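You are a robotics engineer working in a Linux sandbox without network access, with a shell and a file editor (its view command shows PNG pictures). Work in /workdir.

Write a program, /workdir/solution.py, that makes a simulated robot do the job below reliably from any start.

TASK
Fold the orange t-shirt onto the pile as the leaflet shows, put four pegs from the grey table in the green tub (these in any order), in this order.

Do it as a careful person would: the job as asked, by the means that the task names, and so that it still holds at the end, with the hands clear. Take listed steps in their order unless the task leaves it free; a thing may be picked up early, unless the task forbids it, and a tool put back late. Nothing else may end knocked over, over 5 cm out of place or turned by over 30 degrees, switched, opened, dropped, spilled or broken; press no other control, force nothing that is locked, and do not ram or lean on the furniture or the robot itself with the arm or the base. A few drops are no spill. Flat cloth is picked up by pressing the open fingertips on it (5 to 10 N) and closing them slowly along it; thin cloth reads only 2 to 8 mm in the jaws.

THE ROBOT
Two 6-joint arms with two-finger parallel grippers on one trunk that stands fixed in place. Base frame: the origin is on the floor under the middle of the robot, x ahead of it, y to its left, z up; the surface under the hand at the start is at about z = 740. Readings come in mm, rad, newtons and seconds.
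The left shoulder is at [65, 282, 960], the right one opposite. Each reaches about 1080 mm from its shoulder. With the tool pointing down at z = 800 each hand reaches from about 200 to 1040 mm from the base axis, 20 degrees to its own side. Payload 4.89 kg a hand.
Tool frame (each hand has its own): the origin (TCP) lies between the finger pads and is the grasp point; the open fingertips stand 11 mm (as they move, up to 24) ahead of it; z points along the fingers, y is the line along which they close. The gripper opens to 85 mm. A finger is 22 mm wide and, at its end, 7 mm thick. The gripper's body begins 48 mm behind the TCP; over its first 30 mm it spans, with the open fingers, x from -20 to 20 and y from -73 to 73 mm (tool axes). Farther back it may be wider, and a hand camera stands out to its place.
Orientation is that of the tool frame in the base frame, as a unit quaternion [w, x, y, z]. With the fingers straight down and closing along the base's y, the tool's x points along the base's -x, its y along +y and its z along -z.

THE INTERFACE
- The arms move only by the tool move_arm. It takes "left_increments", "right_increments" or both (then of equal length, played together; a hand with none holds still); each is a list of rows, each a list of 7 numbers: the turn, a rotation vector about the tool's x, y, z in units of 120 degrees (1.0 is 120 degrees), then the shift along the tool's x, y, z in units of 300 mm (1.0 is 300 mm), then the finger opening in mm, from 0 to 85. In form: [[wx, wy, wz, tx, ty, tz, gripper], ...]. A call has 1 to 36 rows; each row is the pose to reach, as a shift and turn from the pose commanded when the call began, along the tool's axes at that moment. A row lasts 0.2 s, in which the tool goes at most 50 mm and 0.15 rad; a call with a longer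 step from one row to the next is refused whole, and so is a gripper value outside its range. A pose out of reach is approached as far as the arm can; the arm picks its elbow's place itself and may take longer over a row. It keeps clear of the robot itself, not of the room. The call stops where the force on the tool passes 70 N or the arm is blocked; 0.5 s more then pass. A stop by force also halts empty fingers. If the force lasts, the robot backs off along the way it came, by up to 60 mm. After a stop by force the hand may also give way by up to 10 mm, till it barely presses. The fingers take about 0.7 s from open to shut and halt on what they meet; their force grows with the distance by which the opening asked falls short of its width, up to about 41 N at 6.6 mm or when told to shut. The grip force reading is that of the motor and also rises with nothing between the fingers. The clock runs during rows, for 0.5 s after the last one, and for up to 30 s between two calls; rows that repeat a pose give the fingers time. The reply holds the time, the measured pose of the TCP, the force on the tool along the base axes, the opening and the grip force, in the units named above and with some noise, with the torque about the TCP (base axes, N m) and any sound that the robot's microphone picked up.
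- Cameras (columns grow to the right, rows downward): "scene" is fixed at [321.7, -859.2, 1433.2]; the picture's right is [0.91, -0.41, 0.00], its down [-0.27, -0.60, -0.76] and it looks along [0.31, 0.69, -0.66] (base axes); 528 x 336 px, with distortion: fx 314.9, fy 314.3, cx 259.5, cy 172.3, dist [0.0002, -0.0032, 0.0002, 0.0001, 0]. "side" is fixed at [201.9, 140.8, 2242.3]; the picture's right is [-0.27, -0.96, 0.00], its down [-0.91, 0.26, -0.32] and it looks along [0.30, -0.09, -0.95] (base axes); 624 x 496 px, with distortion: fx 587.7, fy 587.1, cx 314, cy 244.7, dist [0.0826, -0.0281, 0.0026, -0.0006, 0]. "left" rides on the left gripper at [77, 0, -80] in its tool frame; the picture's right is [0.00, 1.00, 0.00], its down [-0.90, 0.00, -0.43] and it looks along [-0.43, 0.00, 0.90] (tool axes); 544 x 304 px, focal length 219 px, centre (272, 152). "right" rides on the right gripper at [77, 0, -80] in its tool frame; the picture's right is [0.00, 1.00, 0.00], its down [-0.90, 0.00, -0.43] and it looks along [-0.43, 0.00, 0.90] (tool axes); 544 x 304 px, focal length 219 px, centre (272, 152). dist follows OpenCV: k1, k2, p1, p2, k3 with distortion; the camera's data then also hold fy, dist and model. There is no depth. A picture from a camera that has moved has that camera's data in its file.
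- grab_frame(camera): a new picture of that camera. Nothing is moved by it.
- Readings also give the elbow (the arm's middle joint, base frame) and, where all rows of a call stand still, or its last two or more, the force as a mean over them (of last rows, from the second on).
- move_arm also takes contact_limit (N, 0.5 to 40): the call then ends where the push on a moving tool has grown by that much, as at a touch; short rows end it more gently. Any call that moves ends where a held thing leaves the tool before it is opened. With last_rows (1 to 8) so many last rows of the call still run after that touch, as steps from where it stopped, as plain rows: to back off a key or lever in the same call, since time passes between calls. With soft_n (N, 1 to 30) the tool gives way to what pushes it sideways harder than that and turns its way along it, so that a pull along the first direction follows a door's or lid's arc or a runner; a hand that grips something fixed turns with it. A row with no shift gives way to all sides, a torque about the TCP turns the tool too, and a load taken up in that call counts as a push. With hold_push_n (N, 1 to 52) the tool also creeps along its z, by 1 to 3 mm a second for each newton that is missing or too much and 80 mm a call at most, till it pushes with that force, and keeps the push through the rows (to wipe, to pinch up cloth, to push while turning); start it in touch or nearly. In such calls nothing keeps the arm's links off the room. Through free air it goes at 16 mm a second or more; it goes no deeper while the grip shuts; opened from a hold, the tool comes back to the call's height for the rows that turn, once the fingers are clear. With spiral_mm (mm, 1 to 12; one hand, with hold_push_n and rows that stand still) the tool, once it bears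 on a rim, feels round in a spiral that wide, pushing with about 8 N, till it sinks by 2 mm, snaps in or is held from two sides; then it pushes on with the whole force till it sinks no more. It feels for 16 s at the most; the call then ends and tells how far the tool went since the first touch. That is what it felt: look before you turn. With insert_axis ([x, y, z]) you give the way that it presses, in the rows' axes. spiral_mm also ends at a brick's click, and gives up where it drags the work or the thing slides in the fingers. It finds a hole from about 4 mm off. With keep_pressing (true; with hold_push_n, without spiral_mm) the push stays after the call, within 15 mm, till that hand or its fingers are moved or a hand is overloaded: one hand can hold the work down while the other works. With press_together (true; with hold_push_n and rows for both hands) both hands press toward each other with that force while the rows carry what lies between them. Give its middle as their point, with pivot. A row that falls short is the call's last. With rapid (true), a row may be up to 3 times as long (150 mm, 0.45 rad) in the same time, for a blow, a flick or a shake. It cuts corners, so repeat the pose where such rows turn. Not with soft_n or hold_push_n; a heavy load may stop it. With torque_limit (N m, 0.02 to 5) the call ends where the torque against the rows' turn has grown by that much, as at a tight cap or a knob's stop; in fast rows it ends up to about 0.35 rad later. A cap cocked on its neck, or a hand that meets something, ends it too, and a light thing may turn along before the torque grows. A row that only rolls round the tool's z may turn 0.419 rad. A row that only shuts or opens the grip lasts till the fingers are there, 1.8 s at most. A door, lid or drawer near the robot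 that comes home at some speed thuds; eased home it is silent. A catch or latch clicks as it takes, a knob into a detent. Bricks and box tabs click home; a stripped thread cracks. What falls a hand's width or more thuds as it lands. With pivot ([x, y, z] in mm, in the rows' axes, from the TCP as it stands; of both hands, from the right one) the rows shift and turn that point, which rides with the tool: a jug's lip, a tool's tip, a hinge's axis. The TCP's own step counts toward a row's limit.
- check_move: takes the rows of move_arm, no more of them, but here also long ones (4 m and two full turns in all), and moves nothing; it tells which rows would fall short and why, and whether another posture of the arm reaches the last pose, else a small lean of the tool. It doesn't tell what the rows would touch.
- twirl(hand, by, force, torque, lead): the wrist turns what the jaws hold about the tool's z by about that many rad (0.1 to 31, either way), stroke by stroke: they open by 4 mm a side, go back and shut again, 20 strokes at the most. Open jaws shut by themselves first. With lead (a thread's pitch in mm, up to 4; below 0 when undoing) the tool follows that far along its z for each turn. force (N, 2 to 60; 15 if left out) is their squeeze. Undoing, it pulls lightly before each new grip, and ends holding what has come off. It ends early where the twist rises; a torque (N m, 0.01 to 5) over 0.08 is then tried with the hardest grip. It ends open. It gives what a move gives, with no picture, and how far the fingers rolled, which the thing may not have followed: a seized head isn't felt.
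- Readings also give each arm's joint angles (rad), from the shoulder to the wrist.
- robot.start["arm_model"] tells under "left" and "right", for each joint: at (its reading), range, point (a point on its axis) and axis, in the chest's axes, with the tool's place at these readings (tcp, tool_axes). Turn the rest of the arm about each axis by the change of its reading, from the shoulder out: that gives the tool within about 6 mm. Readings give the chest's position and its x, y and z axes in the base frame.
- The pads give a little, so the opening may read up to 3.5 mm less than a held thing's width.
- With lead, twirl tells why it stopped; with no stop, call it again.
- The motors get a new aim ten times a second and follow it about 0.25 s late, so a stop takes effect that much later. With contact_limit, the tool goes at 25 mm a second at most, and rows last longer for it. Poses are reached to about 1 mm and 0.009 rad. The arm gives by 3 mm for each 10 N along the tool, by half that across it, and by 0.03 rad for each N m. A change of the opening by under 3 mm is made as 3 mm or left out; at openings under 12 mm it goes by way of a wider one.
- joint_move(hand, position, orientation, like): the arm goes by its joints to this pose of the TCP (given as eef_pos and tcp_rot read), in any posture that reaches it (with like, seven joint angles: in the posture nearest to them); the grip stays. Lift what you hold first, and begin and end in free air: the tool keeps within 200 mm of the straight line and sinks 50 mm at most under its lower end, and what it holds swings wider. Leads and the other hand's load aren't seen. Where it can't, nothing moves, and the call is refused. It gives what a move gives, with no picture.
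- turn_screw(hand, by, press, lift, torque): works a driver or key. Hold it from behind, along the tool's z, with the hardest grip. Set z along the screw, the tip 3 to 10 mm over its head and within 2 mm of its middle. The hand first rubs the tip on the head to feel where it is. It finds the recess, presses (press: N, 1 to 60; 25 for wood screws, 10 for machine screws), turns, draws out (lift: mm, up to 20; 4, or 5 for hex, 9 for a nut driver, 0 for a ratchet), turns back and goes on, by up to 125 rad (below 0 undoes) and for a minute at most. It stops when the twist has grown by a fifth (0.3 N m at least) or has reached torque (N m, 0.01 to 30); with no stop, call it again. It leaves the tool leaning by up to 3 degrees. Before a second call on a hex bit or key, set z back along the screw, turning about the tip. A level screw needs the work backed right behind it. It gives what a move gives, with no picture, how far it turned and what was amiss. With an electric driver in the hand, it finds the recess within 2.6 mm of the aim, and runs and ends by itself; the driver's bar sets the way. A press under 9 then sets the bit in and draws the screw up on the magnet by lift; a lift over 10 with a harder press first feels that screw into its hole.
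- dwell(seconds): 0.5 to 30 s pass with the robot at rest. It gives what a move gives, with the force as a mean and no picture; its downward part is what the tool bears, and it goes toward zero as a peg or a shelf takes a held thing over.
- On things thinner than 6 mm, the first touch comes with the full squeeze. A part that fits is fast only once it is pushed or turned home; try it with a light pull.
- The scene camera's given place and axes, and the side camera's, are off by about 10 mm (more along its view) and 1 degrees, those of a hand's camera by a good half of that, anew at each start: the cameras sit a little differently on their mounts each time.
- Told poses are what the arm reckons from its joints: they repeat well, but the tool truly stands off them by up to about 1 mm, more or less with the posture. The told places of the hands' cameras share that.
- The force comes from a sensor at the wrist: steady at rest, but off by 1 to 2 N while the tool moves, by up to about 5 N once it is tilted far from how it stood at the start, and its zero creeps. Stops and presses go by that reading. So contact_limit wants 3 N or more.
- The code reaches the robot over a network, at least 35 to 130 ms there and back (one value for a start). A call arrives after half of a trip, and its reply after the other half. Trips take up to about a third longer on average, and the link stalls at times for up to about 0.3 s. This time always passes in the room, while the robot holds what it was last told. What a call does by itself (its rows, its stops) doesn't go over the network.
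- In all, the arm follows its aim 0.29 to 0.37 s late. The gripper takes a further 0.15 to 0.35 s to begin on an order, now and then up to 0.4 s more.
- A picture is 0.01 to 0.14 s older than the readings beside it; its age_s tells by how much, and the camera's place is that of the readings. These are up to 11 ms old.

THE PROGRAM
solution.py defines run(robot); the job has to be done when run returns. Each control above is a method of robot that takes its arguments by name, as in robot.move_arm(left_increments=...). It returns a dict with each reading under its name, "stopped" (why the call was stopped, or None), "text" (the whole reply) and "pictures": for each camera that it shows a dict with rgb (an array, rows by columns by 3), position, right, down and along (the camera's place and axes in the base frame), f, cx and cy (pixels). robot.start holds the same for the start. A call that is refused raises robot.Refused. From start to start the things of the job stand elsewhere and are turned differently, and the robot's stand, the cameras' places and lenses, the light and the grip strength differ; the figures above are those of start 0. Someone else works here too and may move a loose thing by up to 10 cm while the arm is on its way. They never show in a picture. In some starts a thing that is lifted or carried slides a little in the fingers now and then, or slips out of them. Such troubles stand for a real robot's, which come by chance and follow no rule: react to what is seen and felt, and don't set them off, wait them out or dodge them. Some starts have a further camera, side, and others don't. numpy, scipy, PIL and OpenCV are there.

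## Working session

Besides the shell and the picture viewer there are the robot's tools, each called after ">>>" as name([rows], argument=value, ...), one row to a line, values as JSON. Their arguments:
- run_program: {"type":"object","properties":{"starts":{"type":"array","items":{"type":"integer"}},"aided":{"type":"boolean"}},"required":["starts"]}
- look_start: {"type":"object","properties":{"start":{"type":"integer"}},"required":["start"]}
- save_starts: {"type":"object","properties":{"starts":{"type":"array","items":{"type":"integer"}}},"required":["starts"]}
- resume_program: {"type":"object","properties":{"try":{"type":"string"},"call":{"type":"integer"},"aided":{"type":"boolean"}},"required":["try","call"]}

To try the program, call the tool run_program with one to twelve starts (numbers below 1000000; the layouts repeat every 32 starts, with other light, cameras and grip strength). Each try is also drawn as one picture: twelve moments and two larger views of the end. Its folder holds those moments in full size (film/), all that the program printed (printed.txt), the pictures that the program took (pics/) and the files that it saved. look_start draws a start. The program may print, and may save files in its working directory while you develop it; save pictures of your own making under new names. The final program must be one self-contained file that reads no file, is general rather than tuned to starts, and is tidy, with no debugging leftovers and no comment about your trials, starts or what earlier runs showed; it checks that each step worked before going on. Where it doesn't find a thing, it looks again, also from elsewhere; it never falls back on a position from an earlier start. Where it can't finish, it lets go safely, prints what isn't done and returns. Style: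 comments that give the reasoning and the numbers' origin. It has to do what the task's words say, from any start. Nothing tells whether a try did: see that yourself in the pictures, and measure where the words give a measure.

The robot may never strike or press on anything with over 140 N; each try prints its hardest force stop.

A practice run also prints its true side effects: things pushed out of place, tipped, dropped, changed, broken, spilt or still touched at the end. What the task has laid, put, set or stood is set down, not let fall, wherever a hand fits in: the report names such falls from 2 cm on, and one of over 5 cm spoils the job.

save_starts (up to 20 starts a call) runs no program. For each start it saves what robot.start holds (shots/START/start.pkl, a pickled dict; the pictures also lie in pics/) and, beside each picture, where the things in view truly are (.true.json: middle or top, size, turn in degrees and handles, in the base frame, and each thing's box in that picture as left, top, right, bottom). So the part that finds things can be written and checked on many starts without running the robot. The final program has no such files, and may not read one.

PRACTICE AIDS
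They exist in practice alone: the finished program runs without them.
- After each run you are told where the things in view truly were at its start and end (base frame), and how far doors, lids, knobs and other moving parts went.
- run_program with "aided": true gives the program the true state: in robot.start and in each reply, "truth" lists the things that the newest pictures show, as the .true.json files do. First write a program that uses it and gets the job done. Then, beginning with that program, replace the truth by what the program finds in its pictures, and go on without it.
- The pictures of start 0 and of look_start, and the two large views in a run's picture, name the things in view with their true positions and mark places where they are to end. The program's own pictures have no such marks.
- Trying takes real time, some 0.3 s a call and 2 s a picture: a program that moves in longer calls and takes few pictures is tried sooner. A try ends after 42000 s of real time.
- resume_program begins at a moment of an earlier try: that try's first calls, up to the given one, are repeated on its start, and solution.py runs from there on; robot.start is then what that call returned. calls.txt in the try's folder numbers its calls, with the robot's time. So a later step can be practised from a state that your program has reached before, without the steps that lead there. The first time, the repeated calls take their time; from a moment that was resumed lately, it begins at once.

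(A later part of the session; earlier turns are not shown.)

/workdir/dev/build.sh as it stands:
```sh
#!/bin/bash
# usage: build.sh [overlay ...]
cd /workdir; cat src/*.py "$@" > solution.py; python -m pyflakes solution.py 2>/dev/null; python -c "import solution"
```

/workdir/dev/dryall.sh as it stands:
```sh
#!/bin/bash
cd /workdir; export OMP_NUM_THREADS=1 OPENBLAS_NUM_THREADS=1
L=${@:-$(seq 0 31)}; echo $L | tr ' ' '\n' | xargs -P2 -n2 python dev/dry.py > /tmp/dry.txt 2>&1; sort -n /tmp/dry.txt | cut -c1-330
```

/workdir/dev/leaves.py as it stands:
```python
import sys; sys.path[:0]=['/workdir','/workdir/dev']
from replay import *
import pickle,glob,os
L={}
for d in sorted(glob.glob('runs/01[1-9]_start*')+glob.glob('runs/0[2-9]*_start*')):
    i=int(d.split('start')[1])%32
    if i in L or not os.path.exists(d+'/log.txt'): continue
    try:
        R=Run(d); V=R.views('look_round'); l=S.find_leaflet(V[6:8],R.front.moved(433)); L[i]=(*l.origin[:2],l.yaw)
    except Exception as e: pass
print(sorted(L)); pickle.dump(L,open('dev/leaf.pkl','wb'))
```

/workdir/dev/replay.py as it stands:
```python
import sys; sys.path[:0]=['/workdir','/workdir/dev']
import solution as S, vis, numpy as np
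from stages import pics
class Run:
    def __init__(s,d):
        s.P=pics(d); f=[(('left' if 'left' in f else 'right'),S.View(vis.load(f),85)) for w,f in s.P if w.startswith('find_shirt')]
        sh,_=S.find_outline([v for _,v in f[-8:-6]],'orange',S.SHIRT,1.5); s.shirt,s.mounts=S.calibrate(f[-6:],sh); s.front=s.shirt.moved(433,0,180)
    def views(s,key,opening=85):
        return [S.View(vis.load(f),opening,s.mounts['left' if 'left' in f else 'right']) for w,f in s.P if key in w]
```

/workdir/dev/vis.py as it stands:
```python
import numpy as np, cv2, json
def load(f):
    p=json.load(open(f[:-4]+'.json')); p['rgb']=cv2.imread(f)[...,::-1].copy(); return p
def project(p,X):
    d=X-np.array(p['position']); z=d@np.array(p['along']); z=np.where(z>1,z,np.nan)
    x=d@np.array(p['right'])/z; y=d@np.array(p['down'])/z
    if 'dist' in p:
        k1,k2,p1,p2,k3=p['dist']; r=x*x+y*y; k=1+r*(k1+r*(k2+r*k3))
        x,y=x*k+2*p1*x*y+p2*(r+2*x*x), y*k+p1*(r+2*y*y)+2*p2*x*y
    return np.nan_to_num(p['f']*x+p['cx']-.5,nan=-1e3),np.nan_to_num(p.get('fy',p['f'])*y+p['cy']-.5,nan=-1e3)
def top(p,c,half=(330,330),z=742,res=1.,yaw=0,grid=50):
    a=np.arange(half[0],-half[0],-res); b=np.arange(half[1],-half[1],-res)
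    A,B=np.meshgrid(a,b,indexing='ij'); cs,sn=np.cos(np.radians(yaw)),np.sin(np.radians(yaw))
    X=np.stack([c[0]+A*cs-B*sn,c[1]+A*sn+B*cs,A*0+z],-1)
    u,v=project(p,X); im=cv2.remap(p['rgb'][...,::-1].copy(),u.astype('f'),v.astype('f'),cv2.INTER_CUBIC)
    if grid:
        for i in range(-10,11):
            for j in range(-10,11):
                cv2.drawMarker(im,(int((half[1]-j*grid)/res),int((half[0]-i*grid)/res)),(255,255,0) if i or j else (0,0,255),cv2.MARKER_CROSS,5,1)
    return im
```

```bash
cd /workdir; printf '\n\ndef _probe(*a): pass\n' > dev/o_stub.py; dev/build.sh dev/o_stub.py; python dev/leaves.py; timeout 560 dev/dryall.sh
```

```text
[0, 1, 2, 3, 4, 5, 6, 7, 8, 9, 10, 11, 12, 13, 14, 15, 16, 17, 18, 19, 20, 21, 22, 23, 24, 25, 26, 27, 28, 29, 30, 31]
0 119 {} shift35 Pr10  []
1 119 {'roll': (14, 'pile_shir.leave_pac')} 0r11/-1 shift0  []
2 119 {'gap': (1, 'pile_shir.leave_pac')} shift0  []
3 119 {} shift0  []
4 128 {'laylean': -56} shift-0 Pl14  []
5 119 {} shift0  []
6 119 {'room': (-4, 'attempt.turn_face.spread.release'), 'roll': (22, 'pile_shir.leave_pac'), 'gap': (10, 'pile_shir.leave_pac')} 0r6/-3 shift-20  []
7 124 {} shift20  []
8 128 {} shift-30 Pl22  []
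9 119 {} shift40 Pl10 Pr10  []
10 120 {} shift-30 Pr15  []
11 131 {'room': (2, 'put_in_tu.set_down'), 'roll': (19, 'pile_shir.slide_pil'), 'gap': (3, 'attempt.turn_face.spread.take_hold'), 'pushtilt': -25, 'laylean': -53} 0r46/2 shift1 2l12/2 slid[  0. 131.]/[0. 1.] []
12 119 {'room': (1, 'put_in_tu.set_down')} shift25  []
13 119 {} shift25  []
14 128 {} shift0 Pl15  []
15 128 {} shift65 3r-6/-4 Pl20  []
16 119 {} shift-0 3r-12/-2  []
17 119 {'room': (1, 'attempt.turn_face.spread.release')} shift20  []
18 119 {} shift-0 Pr42  []
19 120 {} shift5  []
20 119 {} shift45  []
21 119 {'room': (0, 'attempt.turn_face.spread.release')} shift-5 1r-2/-3U 3l-7/-3 3r-21/1  []
22 128 {} shift-20 Pl10  []
23 120 {'reach': (-5, 'attempt.fold_hem.take_hold'), 'room': (2, 'attempt.fold_side.take_hold')} shift-20 1r-1/-3U 3r-18/0  []
24 119 {} shift10 1r-10/-3U 3r-25/-0 Pr35  []
25 120 {'room': (-1, 'attempt.turn_face.spread.release')} 0l6/-2 shift0  []
26 130 {'pushtilt': -25, 'laylean': -50} shift-35 Pr10 slid[-130.    0.]/[0. 0.] []
27 119 {} shift5  []
28 119 {} shift30  []
29 119 {} shift-5 Pr16  []
30 120 {} shift-5 Pr15  []
31 130 {'room': (2, 'attempt.turn_face.spread.release'), 'pushtilt': -25, 'laylean': -52} shift0 2l6/-1 slid[-110.    0.]/[0. 0.] []
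```

```bash
cd /workdir; dev/build.sh dev/o_log.py
```

```text
(no output)
```

>>> run_program(starts=[47,50,61,62,35,48,53,55,56,58,63,36], aided=true)

```text
start 47: the program ran to its end; ended at 358 s after 200 calls; force stops 0; side effects: none; picture: runs/033_start47/film.png
truly, at the start (base frame, mm): orange t-shirt middle [687.0, -8.0, 742.0], its own corners (two of the hem, then the upper outer ends) [[454.0, 156.0, 742.0], [458.0, -177.0, 742.0], [804.0, -259.0, 743.0], [799.0, 246.0, 743.0]], the middle of its top edge [890.0, -6.0, 742.0], 100% lying open; peg middle [922.0, -498.0, 748.0], turned 34.0 degrees; green tub top [506.0, 473.0, 743.0], turned -96.0 degrees; peg middle [820.0, -415.0, 748.0], turned -21.0 degrees; peg middle [895.0, 439.0, 748.0], turned 16.0 degrees; peg middle [1021.0, 286.0, 748.0], turned -158.0 degrees; folded t-shirt middle [553.0, -340.0, 771.0], turned -88.0 degrees; folded t-shirt middle [553.0, -348.0, 750.0], turned -91.0 degrees; green tub middle [506.0, 473.0, 767.0], turned -96.0 degrees
truly, at the end (base frame, mm): orange t-shirt middle [536.0, -342.0, 792.0], its own corners (two of the hem, then the upper outer ends) [[621.0, -292.0, 789.0], [632.0, -399.0, 786.0], [575.0, -301.0, 788.0], [581.0, -388.0, 796.0]], the middle of its top edge [656.0, -331.0, 783.0], 30% lying open; peg middle [525.0, 475.0, 752.0], turned -93.0 degrees; green tub top [506.0, 473.0, 743.0], turned -96.0 degrees; peg middle [491.0, 478.0, 752.0], turned 85.0 degrees; peg middle [503.0, 452.0, 768.0], turned -44.0 degrees; peg middle [509.0, 496.0, 768.0], turned -50.0 degrees; leaflet middle [1075.0, -3.0, 873.0], turned -79.0 degrees
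The shirt's edges (near, far, right, left) are off the pile's by [ 5. -0.  6.  5.] mm.
The shirt is on the pile and the pegs are in the tub.

start 50: the program ran to its end; ended at 324 s after 190 calls; force stops 0; side effects: none; picture: runs/033_start50/film.png
truly, at the start (base frame, mm): orange t-shirt middle [671.0, 20.0, 742.0], its own corners (two of the hem, then the upper outer ends) [[431.0, 174.0, 742.0], [449.0, -158.0, 742.0], [799.0, -226.0, 743.0], [773.0, 278.0, 743.0]], the middle of its top edge [874.0, 31.0, 742.0], 100% lying open; peg middle [701.0, 590.0, 748.0], turned 31.0 degrees; green tub top [560.0, 406.0, 743.0], turned -77.0 degrees; peg middle [886.0, -582.0, 748.0], turned 19.0 degrees; peg middle [849.0, 297.0, 748.0], turned -139.0 degrees; peg middle [1110.0, -372.0, 748.0], turned 51.0 degrees; green tub middle [560.0, 406.0, 767.0], turned -77.0 degrees; folded t-shirt middle [678.0, -406.0, 771.0], turned -74.0 degrees; folded t-shirt middle [680.0, -409.0, 750.0], turned -77.0 degrees
truly, at the end (base frame, mm): orange t-shirt middle [662.0, -408.0, 794.0], its own corners (two of the hem, then the upper outer ends) [[723.0, -346.0, 788.0], [761.0, -438.0, 784.0], [694.0, -346.0, 802.0], [713.0, -429.0, 803.0]], the middle of its top edge [781.0, -366.0, 783.0], 31% lying open; peg middle [577.0, 410.0, 752.0], turned -77.0 degrees; green tub top [559.0, 406.0, 743.0], turned -77.0 degrees; peg middle [542.0, 401.0, 752.0], turned 103.0 degrees; peg middle [562.0, 382.0, 768.0], turned -27.0 degrees; peg middle [555.0, 426.0, 768.0], turned -32.0 degrees; leaflet middle [1024.0, -28.0, 873.0], turned -86.0 degrees
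The shirt's edges (near, far, right, left) are off the pile's by [ 6.  4. -1.  7.] mm.
The shirt is on the pile and the pegs are in the tub.

start 61: the program ran to its end; ended at 323 s after 190 calls; force stops 0; side effects: none; picture: runs/033_start61/film.png
truly, at the start (base frame, mm): orange t-shirt middle [571.0, -30.0, 742.0], its own corners (two of the hem, then the upper outer ends) [[331.0, 124.0, 742.0], [349.0, -208.0, 742.0], [699.0, -276.0, 743.0], [673.0, 228.0, 743.0]], the middle of its top edge [774.0, -19.0, 742.0], 100% lying open; peg middle [1005.0, -284.0, 748.0], turned -30.0 degrees; green tub top [408.0, 333.0, 743.0], turned -11.0 degrees; peg middle [794.0, 354.0, 748.0], turned -105.0 degrees; peg middle [904.0, -404.0, 748.0], turned -83.0 degrees; peg middle [670.0, 269.0, 748.0], turned -165.0 degrees; green tub middle [408.0, 333.0, 767.0], turned -11.0 degrees; folded t-shirt middle [569.0, -429.0, 771.0], turned -83.0 degrees; folded t-shirt middle [571.0, -433.0, 750.0], turned -85.0 degrees
truly, at the end (base frame, mm): orange t-shirt middle [551.0, -432.0, 793.0], its own corners (two of the hem, then the upper outer ends) [[623.0, -383.0, 790.0], [637.0, -485.0, 784.0], [591.0, -378.0, 801.0], [602.0, -462.0, 800.0]], the middle of its top edge [677.0, -420.0, 783.0], 31% lying open; peg middle [405.0, 316.0, 752.0], turned 169.0 degrees; green tub top [408.0, 334.0, 743.0], turned -11.0 degrees; peg middle [413.0, 351.0, 752.0], turned -11.0 degrees; peg middle [386.0, 339.0, 768.0], turned 39.0 degrees; peg middle [428.0, 330.0, 768.0], turned 35.0 degrees; leaflet middle [963.0, -8.0, 873.0], turned -89.0 degrees
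The shirt's edges (near, far, right, left) are off the pile's by [9. 4. 9. 1.] mm.
The shirt is on the pile and the pegs are in the tub.

start 62: the program ran to its end; ended at 323 s after 190 calls; force stops 0; side effects: none; picture: runs/033_start62/film.png
truly, at the start (base frame, mm): orange t-shirt middle [642.0, 27.0, 742.0], its own corners (two of the hem, then the upper outer ends) [[402.0, 182.0, 742.0], [419.0, -151.0, 742.0], [769.0, -219.0, 743.0], [744.0, 285.0, 743.0]], the middle of its top edge [845.0, 37.0, 742.0], 100% lying open; peg middle [684.0, 525.0, 748.0], turned -58.0 degrees; green tub top [576.0, 350.0, 743.0], turned -7.0 degrees; peg middle [546.0, -555.0, 748.0], turned 36.0 degrees; peg middle [996.0, -348.0, 748.0], turned 127.0 degrees; peg middle [922.0, 567.0, 748.0], turned -165.0 degrees; green tub middle [576.0, 350.0, 767.0], turned -7.0 degrees; folded t-shirt middle [598.0, -363.0, 771.0], turned -93.0 degrees; folded t-shirt middle [596.0, -374.0, 750.0], turned -95.0 degrees
truly, at the end (base frame, mm): orange t-shirt middle [581.0, -361.0, 793.0], its own corners (two of the hem, then the upper outer ends) [[661.0, -323.0, 785.0], [659.0, -412.0, 784.0], [627.0, -310.0, 798.0], [635.0, -408.0, 801.0]], the middle of its top edge [707.0, -365.0, 783.0], 30% lying open; peg middle [576.0, 336.0, 752.0], turned -9.0 degrees; green tub top [577.0, 353.0, 743.0], turned -8.0 degrees; peg middle [580.0, 371.0, 752.0], turned 173.0 degrees; peg middle [556.0, 358.0, 768.0], turned -137.0 degrees; peg middle [598.0, 349.0, 768.0], turned 38.0 degrees; leaflet middle [1066.0, -33.0, 873.0], turned -77.0 degrees
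The shirt's edges (near, far, right, left) are off the pile's by [ 8.  4. -0.  7.] mm.
The shirt is on the pile and the pegs are in the tub.

start 35: the program ran to its end; ended at 328 s after 190 calls; force stops 0; side effects: none; picture: runs/033_start35/film.png
truly, at the start (base frame, mm): orange t-shirt middle [644.0, 5.0, 742.0], its own corners (two of the hem, then the upper outer ends) [[404.0, 159.0, 742.0], [422.0, -173.0, 742.0], [772.0, -241.0, 743.0], [745.0, 263.0, 743.0]], the middle of its top edge [847.0, 16.0, 742.0], 100% lying open; peg middle [852.0, -422.0, 748.0], turned -173.0 degrees; green tub top [529.0, 382.0, 743.0], turned -109.0 degrees; peg middle [719.0, 437.0, 748.0], turned -140.0 degrees; peg middle [856.0, -342.0, 748.0], turned 127.0 degrees; peg middle [954.0, 420.0, 748.0], turned 95.0 degrees; green tub middle [529.0, 382.0, 767.0], turned -109.0 degrees; folded t-shirt middle [578.0, -411.0, 771.0], turned -92.0 degrees; folded t-shirt middle [576.0, -422.0, 750.0], turned -95.0 degrees
truly, at the end (base frame, mm): orange t-shirt middle [562.0, -412.0, 793.0], its own corners (two of the hem, then the upper outer ends) [[645.0, -364.0, 784.0], [641.0, -477.0, 788.0], [602.0, -382.0, 795.0], [610.0, -453.0, 799.0]], the middle of its top edge [690.0, -410.0, 783.0], 32% lying open; peg middle [549.0, 379.0, 752.0], turned 70.0 degrees; green tub top [530.0, 382.0, 743.0], turned -110.0 degrees; peg middle [515.0, 389.0, 752.0], turned 70.0 degrees; peg middle [523.0, 360.0, 768.0], turned 121.0 degrees; peg middle [537.0, 403.0, 768.0], turned 115.0 degrees; leaflet middle [1074.0, 15.0, 873.0], turned -102.0 degrees
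The shirt's edges (near, far, right, left) are off the pile's by [ 6.  7. 11.  5.] mm.
The shirt is on the pile and the pegs are in the tub.

start 48: the program ran to its end; ended at 341 s after 190 calls; force stops 0; side effects: none; picture: runs/033_start48/film.png
truly, at the start (base frame, mm): orange t-shirt middle [678.0, 89.0, 742.0], its own corners (two of the hem, then the upper outer ends) [[435.0, 239.0, 742.0], [459.0, -93.0, 742.0], [811.0, -154.0, 743.0], [774.0, 349.0, 743.0]], the middle of its top edge [880.0, 104.0, 742.0], 100% lying open; peg middle [889.0, -479.0, 748.0], turned -160.0 degrees; green tub top [601.0, 555.0, 743.0], turned -101.0 degrees; peg middle [901.0, 486.0, 748.0], turned 14.0 degrees; peg middle [554.0, -522.0, 748.0], turned 62.0 degrees; peg middle [772.0, 471.0, 748.0], turned -129.0 degrees; folded t-shirt middle [662.0, -306.0, 771.0], turned -68.0 degrees; green tub middle [601.0, 555.0, 767.0], turned -101.0 degrees; folded t-shirt middle [664.0, -314.0, 750.0], turned -71.0 degrees
truly, at the end (base frame, mm): orange t-shirt middle [649.0, -317.0, 793.0], its own corners (two of the hem, then the upper outer ends) [[711.0, -252.0, 787.0], [746.0, -357.0, 786.0], [687.0, -256.0, 796.0], [715.0, -341.0, 799.0]], the middle of its top edge [768.0, -270.0, 783.0], 31% lying open; peg middle [619.0, 551.0, 752.0], turned 79.0 degrees; green tub top [601.0, 555.0, 743.0], turned -101.0 degrees; peg middle [584.0, 558.0, 752.0], turned -101.0 degrees; peg middle [596.0, 530.0, 768.0], turned 130.0 degrees; peg middle [603.0, 576.0, 768.0], turned 125.0 degrees; leaflet middle [1065.0, 178.0, 873.0], turned -94.0 degrees
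The shirt's edges (near, far, right, left) are off the pile's by [ 9.  9. 14. -4.] mm.
The shirt is on the pile and the pegs are in the tub.

start 53: the program ran to its end; ended at 348 s after 190 calls; force stops 0; side effects: none; picture: runs/033_start53/film.png
truly, at the start (base frame, mm): orange t-shirt middle [736.0, 44.0, 742.0], its own corners (two of the hem, then the upper outer ends) [[498.0, 200.0, 742.0], [512.0, -132.0, 742.0], [862.0, -203.0, 743.0], [840.0, 301.0, 743.0]], the middle of its top edge [939.0, 53.0, 742.0], 100% lying open; peg middle [842.0, 459.0, 748.0], turned 52.0 degrees; green tub top [618.0, 379.0, 743.0], turned 67.0 degrees; peg middle [927.0, -435.0, 748.0], turned 101.0 degrees; peg middle [825.0, -461.0, 748.0], turned -83.0 degrees; peg middle [945.0, 382.0, 748.0], turned -87.0 degrees; folded t-shirt middle [616.0, -357.0, 771.0], turned -86.0 degrees; green tub middle [618.0, 379.0, 767.0], turned 67.0 degrees; folded t-shirt middle [618.0, -363.0, 750.0], turned -88.0 degrees
truly, at the end (base frame, mm): orange t-shirt middle [601.0, -362.0, 792.0], its own corners (two of the hem, then the upper outer ends) [[687.0, -308.0, 787.0], [688.0, -415.0, 786.0], [655.0, -320.0, 790.0], [642.0, -413.0, 797.0]], the middle of its top edge [722.0, -341.0, 783.0], 31% lying open; peg middle [635.0, 370.0, 752.0], turned -112.0 degrees; green tub top [618.0, 379.0, 743.0], turned 67.0 degrees; peg middle [602.0, 386.0, 752.0], turned -113.0 degrees; peg middle [607.0, 357.0, 768.0], turned -63.0 degrees; peg middle [626.0, 397.0, 768.0], turned 113.0 degrees; leaflet middle [1087.0, 60.0, 873.0], turned -97.0 degrees
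The shirt's edges (near, far, right, left) are off the pile's by [ 6.  1. 12. -1.] mm.
The shirt is on the pile and the pegs are in the tub.

start 55: the program ran to its end; ended at 336 s after 191 calls; force stops 0; side effects: none; picture: runs/033_start55/film.png
truly, at the start (base frame, mm): orange t-shirt middle [721.0, 70.0, 742.0], its own corners (two of the hem, then the upper outer ends) [[481.0, 224.0, 742.0], [499.0, -108.0, 742.0], [849.0, -176.0, 743.0], [823.0, 328.0, 743.0]], the middle of its top edge [924.0, 81.0, 742.0], 100% lying open; peg middle [611.0, -505.0, 748.0], turned 95.0 degrees; green tub top [646.0, 367.0, 743.0], turned -180.0 degrees; peg middle [906.0, 432.0, 748.0], turned -71.0 degrees; peg middle [947.0, -468.0, 748.0], turned -116.0 degrees; peg middle [734.0, 639.0, 748.0], turned 8.0 degrees; green tub middle [646.0, 367.0, 767.0], turned -180.0 degrees; folded t-shirt middle [647.0, -308.0, 771.0], turned -85.0 degrees; folded t-shirt middle [649.0, -314.0, 750.0], turned -88.0 degrees
truly, at the end (base frame, mm): orange t-shirt middle [630.0, -312.0, 793.0], its own corners (two of the hem, then the upper outer ends) [[717.0, -248.0, 785.0], [727.0, -369.0, 788.0], [680.0, -276.0, 787.0], [672.0, -358.0, 793.0]], the middle of its top edge [750.0, -292.0, 783.0], 31% lying open; peg middle [645.0, 349.0, 752.0], turned -1.0 degrees; green tub top [646.0, 368.0, 743.0], turned -179.0 degrees; peg middle [645.0, 385.0, 752.0], turned 1.0 degrees; peg middle [624.0, 371.0, 768.0], turned -128.0 degrees; peg middle [666.0, 369.0, 768.0], turned 45.0 degrees; leaflet middle [1082.0, 105.0, 873.0], turned -84.0 degrees
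The shirt's edges (near, far, right, left) are off the pile's by [ 6. -3. 12.  6.] mm.
The shirt is on the pile and the pegs are in the tub.

start 56: the program ran to its end; ended at 356 s after 190 calls; force stops 0; side effects: none; picture: runs/033_start56/film.png
truly, at the start (base frame, mm): orange t-shirt middle [711.0, 131.0, 742.0], its own corners (two of the hem, then the upper outer ends) [[484.0, 303.0, 742.0], [476.0, -30.0, 742.0], [820.0, -124.0, 743.0], [832.0, 380.0, 743.0]], the middle of its top edge [914.0, 126.0, 742.0], 100% lying open; peg middle [953.0, -351.0, 748.0], turned 45.0 degrees; green tub top [688.0, 474.0, 743.0], turned 52.0 degrees; peg middle [897.0, 520.0, 748.0], turned -39.0 degrees; peg middle [1072.0, -309.0, 748.0], turned -143.0 degrees; peg middle [848.0, 648.0, 748.0], turned -62.0 degrees; folded t-shirt middle [646.0, -243.0, 771.0], turned -96.0 degrees; folded t-shirt middle [643.0, -257.0, 750.0], turned -99.0 degrees; green tub middle [688.0, 474.0, 767.0], turned 52.0 degrees
truly, at the end (base frame, mm): orange t-shirt middle [631.0, -238.0, 794.0], its own corners (two of the hem, then the upper outer ends) [[728.0, -182.0, 785.0], [713.0, -313.0, 792.0], [670.0, -191.0, 793.0], [639.0, -283.0, 792.0]], the middle of its top edge [754.0, -242.0, 783.0], 30% lying open; peg middle [701.0, 458.0, 752.0], turned 52.0 degrees; green tub top [689.0, 472.0, 743.0], turned 52.0 degrees; peg middle [675.0, 481.0, 752.0], turned 52.0 degrees; peg middle [674.0, 453.0, 768.0], turned -78.0 degrees; peg middle [703.0, 487.0, 768.0], turned 97.0 degrees; leaflet middle [1127.0, 179.0, 873.0], turned -100.0 degrees
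The shirt's edges (near, far, right, left) are off the pile's by [3. 1. 2. 8.] mm.
The shirt is on the pile and the pegs are in the tub.

start 58: the program ran to its end; ended at 138 s after 83 calls; force stops 0; side effects: guest pile was pushed out of place; picture: runs/033_start58/film.png
truly, at the start (base frame, mm): orange t-shirt middle [656.0, -31.0, 742.0], its own corners (two of the hem, then the upper outer ends) [[422.0, 131.0, 742.0], [428.0, -201.0, 742.0], [775.0, -281.0, 743.0], [766.0, 223.0, 743.0]], the middle of its top edge [859.0, -28.0, 742.0], 100% lying open; peg middle [523.0, 408.0, 748.0], turned 104.0 degrees; green tub top [864.0, 349.0, 743.0], turned -171.0 degrees; peg middle [916.0, -358.0, 748.0], turned -105.0 degrees; peg middle [593.0, 227.0, 748.0], turned -179.0 degrees; peg middle [981.0, -570.0, 748.0], turned 175.0 degrees; green tub middle [864.0, 349.0, 767.0], turned -171.0 degrees; folded t-shirt middle [690.0, -465.0, 771.0], turned -106.0 degrees; folded t-shirt middle [686.0, -472.0, 750.0], turned -109.0 degrees
truly, at the end (base frame, mm): orange t-shirt middle [540.0, -64.0, 752.0], its own corners (two of the hem, then the upper outer ends) [[448.0, -29.0, 749.0], [449.0, -96.0, 750.0], [511.0, -21.0, 753.0], [516.0, -104.0, 749.0]], the middle of its top edge [417.0, -54.0, 742.0], 30% lying open; peg middle [523.0, 408.0, 748.0], turned 104.0 degrees; green tub top [864.0, 349.0, 743.0], turned -171.0 degrees; peg middle [916.0, -358.0, 748.0], turned -105.0 degrees; peg middle [593.0, 227.0, 748.0], turned -179.0 degrees; peg middle [981.0, -570.0, 748.0], turned 175.0 degrees; folded t-shirt middle [577.0, -440.0, 771.0], turned -102.0 degrees; folded t-shirt middle [579.0, -453.0, 750.0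], turned -105.0 degrees; green tub middle [864.0, 349.0, 767.0], turned -171.0 degrees
Giving up, because a move ended early (stopped in row 3 (right hand): the held thing left the tool; the commanded pose is now the measured one).
Not done: not all pegs are in the tub; the pile is not back in its place; the shirt does not lie neatly on the pile.

start 63: the program ran to its end; ended at 376 s after 207 calls; force stops 0; side effects: none; picture: runs/033_start63/film.png
truly, at the start (base frame, mm): orange t-shirt middle [690.0, -26.0, 742.0], its own corners (two of the hem, then the upper outer ends) [[445.0, 121.0, 742.0], [473.0, -211.0, 742.0], [825.0, -267.0, 743.0], [783.0, 235.0, 743.0]], the middle of its top edge [892.0, -9.0, 742.0], 100% lying open; peg middle [762.0, 415.0, 748.0], turned 65.0 degrees; green tub top [599.0, 471.0, 743.0], turned 87.0 degrees; peg middle [892.0, -349.0, 748.0], turned -83.0 degrees; peg middle [903.0, 498.0, 748.0], turned 20.0 degrees; peg middle [970.0, -456.0, 748.0], turned -55.0 degrees; green tub middle [599.0, 471.0, 767.0], turned 87.0 degrees; folded t-shirt middle [685.0, -439.0, 771.0], turned -114.0 degrees; folded t-shirt middle [679.0, -441.0, 750.0], turned -116.0 degrees
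truly, at the end (base frame, mm): orange t-shirt middle [667.0, -431.0, 793.0], its own corners (two of the hem, then the upper outer ends) [[765.0, -409.0, 783.0], [729.0, -506.0, 786.0], [725.0, -417.0, 792.0], [690.0, -495.0, 797.0]], the middle of its top edge [786.0, -469.0, 783.0], 31% lying open; peg middle [616.0, 472.0, 752.0], turned 89.0 degrees; green tub top [598.0, 471.0, 743.0], turned 88.0 degrees; peg middle [580.0, 471.0, 752.0], turned -92.0 degrees; peg middle [592.0, 447.0, 768.0], turned -41.0 degrees; peg middle [597.0, 491.0, 768.0], turned -48.0 degrees; leaflet middle [1046.0, 61.0, 873.0], turned -96.0 degrees
The shirt's edges (near, far, right, left) are off the pile's by [ 4.  4.  5. -1.] mm.
The shirt is on the pile and the pegs are in the tub.

start 36: the program ran to its end; ended at 380 s after 200 calls; force stops 0; side effects: none; picture: runs/033_start36/film.png
truly, at the start (base frame, mm): orange t-shirt middle [671.0, -30.0, 742.0], its own corners (two of the hem, then the upper outer ends) [[431.0, 124.0, 742.0], [449.0, -208.0, 742.0], [799.0, -276.0, 743.0], [773.0, 228.0, 743.0]], the middle of its top edge [874.0, -19.0, 742.0], 100% lying open; peg middle [885.0, -288.0, 748.0], turned -62.0 degrees; green tub top [593.0, 442.0, 743.0], turned 66.0 degrees; peg middle [712.0, -629.0, 748.0], turned 13.0 degrees; peg middle [1024.0, 353.0, 748.0], turned 60.0 degrees; peg middle [882.0, 514.0, 748.0], turned -68.0 degrees; green tub middle [593.0, 442.0, 767.0], turned 66.0 degrees; folded t-shirt middle [638.0, -449.0, 771.0], turned -88.0 degrees; folded t-shirt middle [638.0, -457.0, 750.0], turned -91.0 degrees
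truly, at the end (base frame, mm): orange t-shirt middle [623.0, -451.0, 793.0], its own corners (two of the hem, then the upper outer ends) [[700.0, -408.0, 790.0], [707.0, -495.0, 789.0], [668.0, -411.0, 793.0], [668.0, -485.0, 796.0]], the middle of its top edge [747.0, -447.0, 783.0], 30% lying open; peg middle [614.0, 439.0, 752.0], turned -113.0 degrees; green tub top [593.0, 442.0, 743.0], turned 66.0 degrees; peg middle [580.0, 448.0, 752.0], turned -115.0 degrees; peg middle [583.0, 423.0, 768.0], turned -61.0 degrees; peg middle [603.0, 463.0, 768.0], turned -69.0 degrees; leaflet middle [1033.0, 20.0, 873.0], turned -86.0 degrees
The shirt's edges (near, far, right, left) are off the pile's by [5. 5. 8. 1.] mm.
The shirt is on the pile and the pegs are in the tub.
```

```bash
cd /workdir; tail -22 runs/033_start58/log.txt | cut -c1-230; for s in 47 50 61 62 35 48 53 55 56 63 36; do echo $s $(grep PROBE runs/033_start$s/log.txt | cut -c7- | tr -d ' '); done; python dev/finals.py /tmp/a.png 033 47 50 61 62 35 48 53 55 56 63 36 >/dev/null
```

```text
92.8 1677s attempt.fold_side l tip[ 519 -168  109] err[-1.2  0.7 -4.5] w2.4 f[ 0 -1  0] r tip[ 838 -157   37] err[-0.4  0.1 -3.6] w2.7 f[ 0 -1  0]  
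94.2 1726s attempt.fold_side l tip[516 -93  92] err[-1.4  0.7 -2.7] w2.4 f[ 0 -1  1] r tip[ 837 -135   34] err[-0.5 -0.2 -3.3] w2.7 f[-1 -1  0]  
95.7 1785s attempt.fold_side l tip[514 -41  13] err[-0.8  1.8 -3.4] w2.4 f[ 1 -1  2] r tip[ 836 -119   13] err[-0.7  0.3 -3.8] w2.7 f[-1 -2  0]  
98.8 1893s attempt.fold_side.release l tip[533  -7 115] err[-1.4  0.9 -3.5] w36.3 f[ 0 -1  0] r tip[835 -81 115] err[-0.1  0.3 -4.4] w35.7 f[-1 -1  0]  
101.7 1903s attempt.see_shirt.look.travel.travel l tip[608 102 376] err[-0.6  0.  -2.9] w85.2 f[0 0 0] r tip[ 616 -238  376] err[-0.   1.8 -2.9] w84.9 f[0 1 0]  
   pic 31 left attempt.see_shirt.look
   pic 32 right attempt.see_shirt.look
106.0 1917s attempt.fold_hem.take_hold.travel.travel l tip[853   7  58] err[-0.4  1.3 -0.9] w34.5 f[0 0 0] r tip[ 861 -118   58] err[-0.1 -1.7 -0.9] w33.9 f[0 0 0]  
   pic 33 left attempt.fold_hem.take_hold
   pic 34 right attempt.fold_hem.take_hold
107.7 1946s attempt.fold_hem.take_hold l tip[846   7   3] err[-0.3  0.4 -0.1] w34.5 f[0 0 1] r tip[ 853 -118    3] err[-0.2  0.2  0.6] w33.9 f[0 1 2]  
110.8 2109s attempt.fold_hem.take_hold l tip[830   7   3] err[0.7 0.5 1.2] w4.8 f[2 0 7] r tip[ 836 -118    4] err[ 0.4 -0.1  1.9] w5.7 f[2 0 7]  
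114.8 2383s attempt.fold_hem l tip[489   1  16] err[-1.6 -0.7 -3. ] w4.5 f[1 0 0] r tip[ 483 -123   16] err[-0.8  0.5 -3.3] w4.8 f[ 0 -2  0]  
117.8 2474s attempt.fold_hem.release l tip[449   1 116] err[-1.3 -0.9 -2.8] w36.3 f[0 0 0] r tip[ 443 -123  116] err[-1.7 -0.4 -3.4] w36.0 f[ 0 -1 -1]  
121.8 2485s see_pile.look.travel.travel r tip[ 678 -460  235] err[-0.8  0.3 -3.6] w85.2 f[-1  2  0]  
   pic 35 right see_pile.look
127.0 2501s slide_pile.stand_by.travel.travel l tip[565 347 220] err[-0.9 -1.2 -2. ] w60.0 f[0 0 0]  
129.8 2508s slide_pile.travel.travel r tip[ 845 -505    8] err[ 0.1 -0.3  1.3] w85.2 f[-1  2  1]  
133.1 2525s slide_pile r tip[ 695 -465    8] err[ 1.1 -0.1  2.9] w86.4 f[3 1 7]  
134.2 2530s slide_pile r tip[ 728 -474   43] err[-15.4   4.  -66.6] w85.2 f[-1  2  0] stopped in row 3 (right hand): the held thing left the tool; the commanded pose is now the measured one ['stopped in row 3 (right hand): the hel
135.7 2534s let_go l tip[565 347 220] err[-1.  -1.4 -1.9] w60.0 f[0 0 0]  
137.6 2539s let_go r tip[ 728 -474  150] err[ 0.2 -0.1  0. ] w85.2 f[-1  2  0]  
47 open[[-112,-91],[-110,89],[97,-96],[92,94]]815.0 brush[[-112,-91],[-114,90],[96,-96],[92,94]]812.0
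50 open[[-112,-92],[-110,90],[107,-84],[99,96]]815.0 brush[[-113,-91],[-111,90],[107,-84],[99,96]]814.0
61 open[[-117,-91],[-112,91],[98,-98],[100,91]]812.0 brush[[-120,-92],[-114,91],[98,-98],[99,92]]812.0
62 open[[-108,-95],[-113,86],[104,-90],[96,100]]813.0 brush[[-113,-94],[-114,86],[104,-90],[96,100]]813.0
35 open[[-114,-93],[-108,92],[103,-98],[95,101]]813.0 brush[[-115,-93],[-112,95],[103,-98],[95,101]]812.0
48 open[[-117,-88],[-105,91],[92,-107],[111,82]]815.0 brush[[-119,-89],[-106,91],[92,-107],[111,82]]815.0
53 open[[-115,-89],[-110,85],[93,-104],[103,87]]814.0 brush[[-115,-89],[-113,86],[93,-104],[103,87]]812.0
55 open[[-115,-92],[-105,93],[83,-104],[98,94]]816.0 brush[[-121,-92],[-111,91],[77,-110],[97,95]]816.0
56 open[[-109,-88],[-108,84],[103,-82],[103,90]]813.0 brush[[-113,-88],[-111,86],[103,-82],[103,90]]813.0
63 open[[-111,-89],[-102,88],[103,-96],[104,86]]815.0 brush[[-115,-90],[-106,89],[103,-96],[104,86]]815.0
36 open[[-110,-91],[-110,88],[94,-104],[107,87]]815.0 brush[[-113,-90],[-113,88],[94,-104],[107,87]]814.0
```

View /workdir/runs/033_start58/film.png

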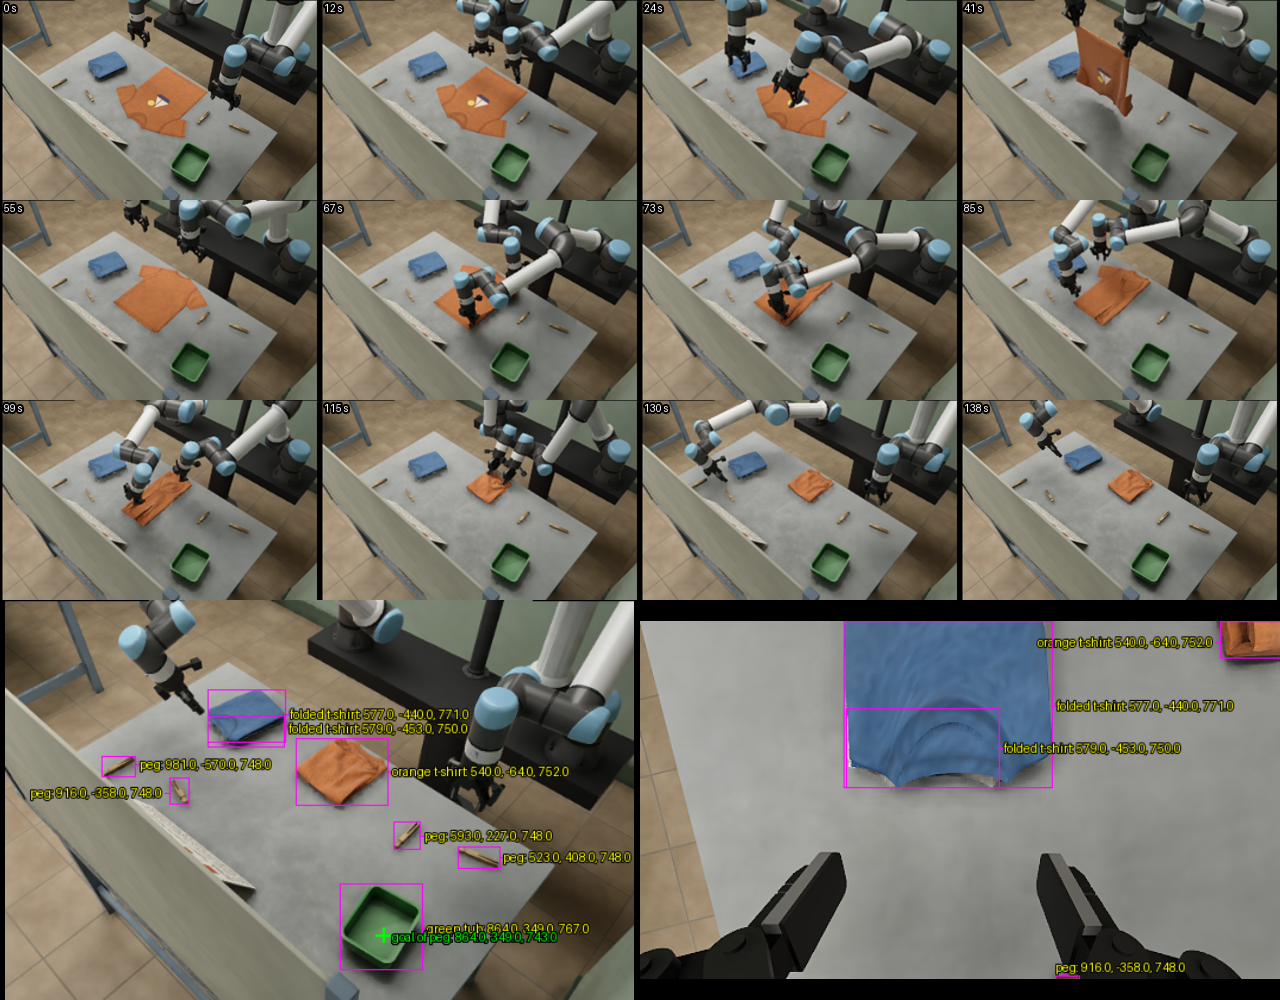

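View /tmp/a.png

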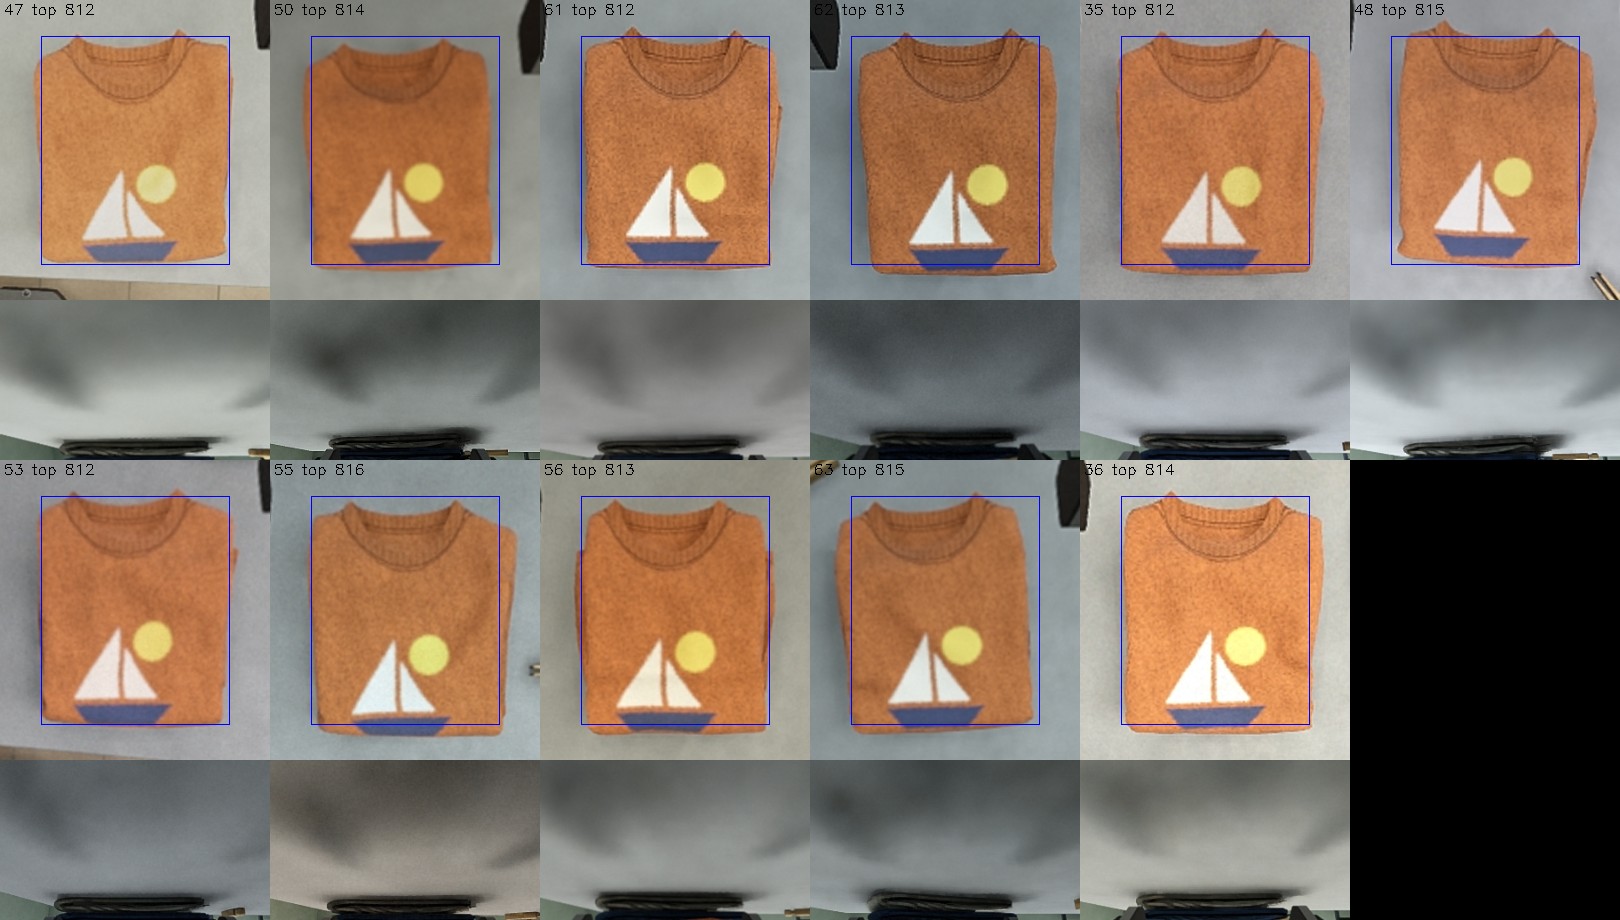

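```bash
cd /workdir; python dev/shape.py 033 47 50 61 62 35 48 53 55 56 63 36 | cut -c1-125; cp /tmp/a.png /tmp/b.png
```

```text
47 0.97 [-6. 70.] -0.3
    strip  0.94  93  93  91  93  92  92  93 |  91  93  93  94  92  89  87 end 430 -- 432 turn 0.3 [12.  1.]
    packet 0.84  93  96  96  94  94  95  97 |  94  95  96  95  95  96  95 end 216 -- 218 turn 0.0 [1. 3.]
50 0.97 [-7. -4.] 0.4
    strip  0.87  91  92  89  93  92  91  87 |  87  91  92  94  91  88  85 end 427 -- 432 turn -2.7 [14.  8.]
    packet 0.84  92  95  95  94  93  94  95 |  92  94  95  95  94  95  94 end -- -- 219 turn -7.5 [-3. 15.]
61 0.97 [-4. -6.] -0.3
    strip  0.78  91  92  89  93  92  92  92 |  88  91  92  94  89  86  79 end 420 -- 431 turn -3.1 [14.  9.]
    packet 0.79  91  95  95  94  93  95  95 |  89  94  95  94  94  95  95 end 225 -- 224 turn -2.3 [3. 7.]
62 0.96 [ -8. -11.] 0.4
    strip  0.8  89  90  89  92  92  91  93 |  87  91  91  92  89  85  76 end 424 -- 434 turn -1.0 [15.  6.]
    packet 0.78  89  94  94  92  92  92  93 |  90  93  94  94  93  93  90 end 225 -- 225 turn -4.4 [-6. 12.]
35 0.94 [-6. -0.] -0.5
    strip  0.81  94  96  93  94  93  92  93 |  94  96  95  93  90  84  78 end 420 421 435 turn -3.5 [13. 13.]
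    packet 0.78  93  97  97  96  95  97  97 |  93  97  97  97  97  95  96 end 225 -- 222 turn -3.0 [ 5. 13.]
48 0.99 [-4.  2.] -0.1
    strip  0.77  90  92  90  89  91  91  89 |  82  86  90  93  91  89  86 end 426 420 433 turn 1.7 [15. -9.]
    packet 0.74  88  91  92  92  91  91  88 |  86  93  92  91  91  93  93 end 223 -- 223 turn -0.2 [ 9. -4.]
53 1.0 [ -6. -12.] -0.1
    strip  0.78  92  91  87  86  87  90  94 |  86  90  92  92  91  87  82 end 431 429 434 turn -1.0 [5. 7.]
    packet 0.82  89  90  93  93  92  92  89 |  93  92  93  94  93  92  91 end 217 -- 217 turn -3.4 [ 6. 10.]
55 0.97 [ -6. -25.] 0.8
    strip  0.87  87  89  90  94  96  94  91 |  92  86  90  93  95  95  90 end 433 -- 431 turn -2.1 [11. 12.]
    packet 0.82  92  95  95  95  95  94  91 |  95  92  93  95  96  96  94 end 216 -- 220 turn 0.9 [ 6. 10.]
56 0.99 [-5. 13.] 0.2
    strip  0.83  90  90  88  88  89  94  95 |  77  83  87  90  91  93  97 end 431 425 429 turn -1.3 [0. 5.]
    packet 0.81  92  93  92  93  93  92  91 |  88  94  94  93  92  90  89 end 217 -- 217 turn -3.2 [-10.   9.]
63 0.97 [-8.  2.] 0.0
    strip  0.74  89  90  90  95  94  91  93 |  89  94  92  91  84  76  66 end 422 421 428 turn -2.5 [14.  3.]
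    packet 0.85  89  92  92  92  92  94  95 |  89  90  91  94  94  94  94 end 223 -- 219 turn -2.9 [8. 3.]
36 0.99 [-8. -0.] -0.1
    strip  0.81  92  93  91  93  93  94  94 |  90  93  93  94  90  84  76 end 425 -- 432 turn -2.8 [14. 10.]
    packet 0.82  91  96  96  95  94  95  95 |  93  93  95  95  95  96  95 end 224 -- 221 turn -2.9 [ 4. 12.]
```

View /tmp/b.png

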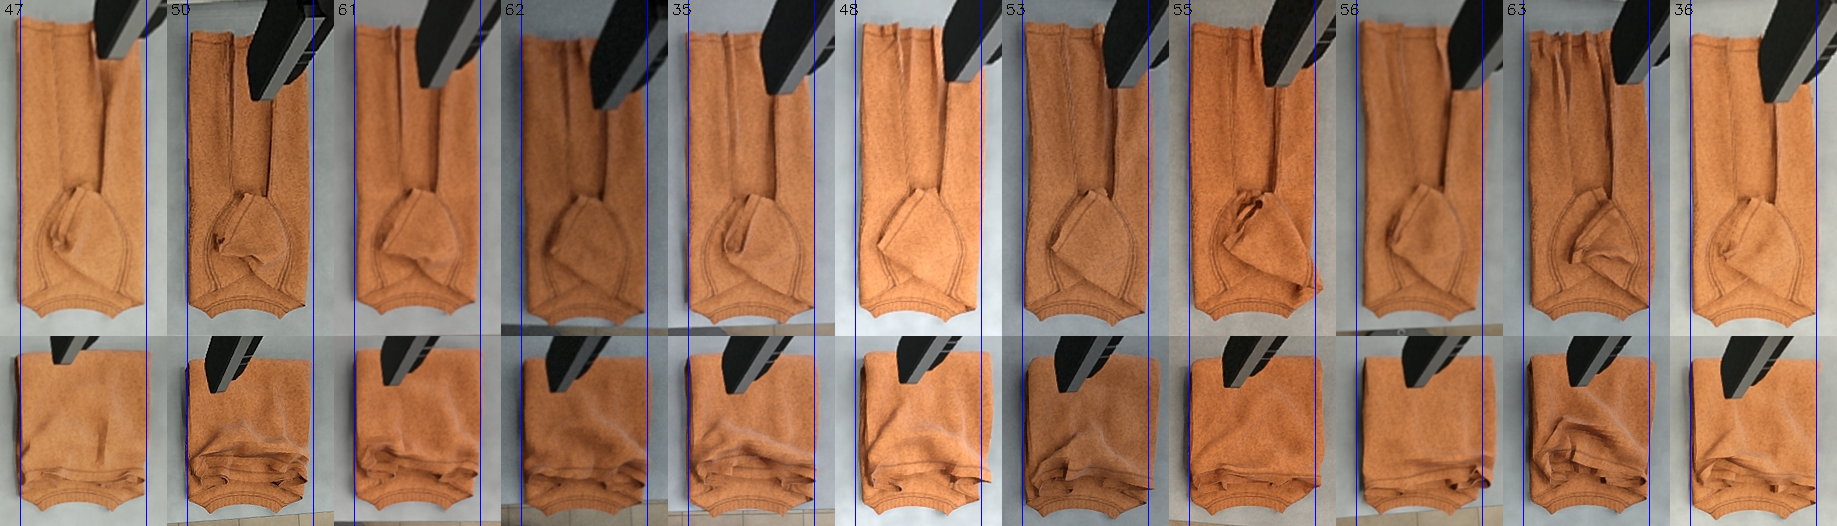

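```bash
cd /workdir; for d in 030_start2 030_start22 033_start63; do echo $d; grep "fold_side " runs/$d/log.txt | grep -v pic | cut -d' ' -f1,4- | cut -c1-150 | sed -n '1p;4p;5p;8p'; done
```

```text
030_start2
62.3 l tip[680 118  31] err[-0.4  0.2 -3.4] w2.8 f[0 0 0] r tip[365 176  90] err[-0.3 -1.  -3. ] w3.2 f[0 0 0]  
68.0 l tip[680  54  13] err[-0.4 -0.4  0.6] w2.8 f[0 2 1] r tip[362 -33  13] err[ 0.1 -1.2 -3.3] w3.2 f[0 1 0]  
84.4 l tip[ 366 -174   90] err[-0.2  1.2 -2.7] w3.2 f[0 0 0] r tip[ 683 -118   30] err[-0.5  0.5 -3.7] w3.2 f[ 0 -1  0]  
89.3 l tip[366  33  13] err[-0.6  1.6 -1.9] w3.2 f[ 1 -1  0] r tip[682 -59  13] err[-0.5 -0.7  0.3] w3.2 f[ 0 -1  2]  
030_start22
60.6 l tip[803  83  43] err[-1.  -0.8 -3.7] w2.4 f[0 1 0] r tip[491 154  91] err[-0.4 -1.5 -3.2] w3.3 f[0 0 0]  
65.8 l tip[799  18  13] err[-0.8  0.1 -0.1] w2.4 f[0 1 2] r tip[480 -56  13] err[-1.7 -1.4 -3. ] w2.9 f[0 0 1]  
81.8 l tip[ 474 -195   87] err[-0.5  1.4 -3. ] w2.9 f[0 0 0] r tip[ 796 -155   37] err[-0.4  0.9 -3.5] w2.4 f[0 0 0]  
86.0 l tip[484   6  13] err[-1.3  1.9 -3.5] w2.9 f[ 0 -1 -1] r tip[ 798 -101   13] err[ 0.2 -0.3  0.3] w2.4 f[ 0 -1  0]  
033_start63
67.4 l tip[844 105  25] err[-0.5 -0.7 -4.6] w3.2 f[0 0 0] r tip[525 137  92] err[ 0.1 -1.3 -4.4] w4.0 f[0 0 0]  
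73.0 l tip[848  56  13] err[-4.4  2.1 -1.2] w3.2 f[-1  0  1] r tip[544 -74  13] err[ 0.3 -0.5 -4.8] w4.0 f[ 0 -1  1]  
93.8 l tip[ 563 -220   88] err[-0.1  0.4 -4.2] w4.0 f[ 0  0 -1] r tip[ 874 -134   32] err[-0.7  0.  -4.2] w2.5 f[ 1  0 -1]  
99.0 l tip[541 -19  13] err[-1.2  0.1 -3. ] w3.5 f[-1 -1  1] r tip[867 -70  13] err[-3.8 -1.6 -2.6] w2.5 f[ 1  1 -2]  
```

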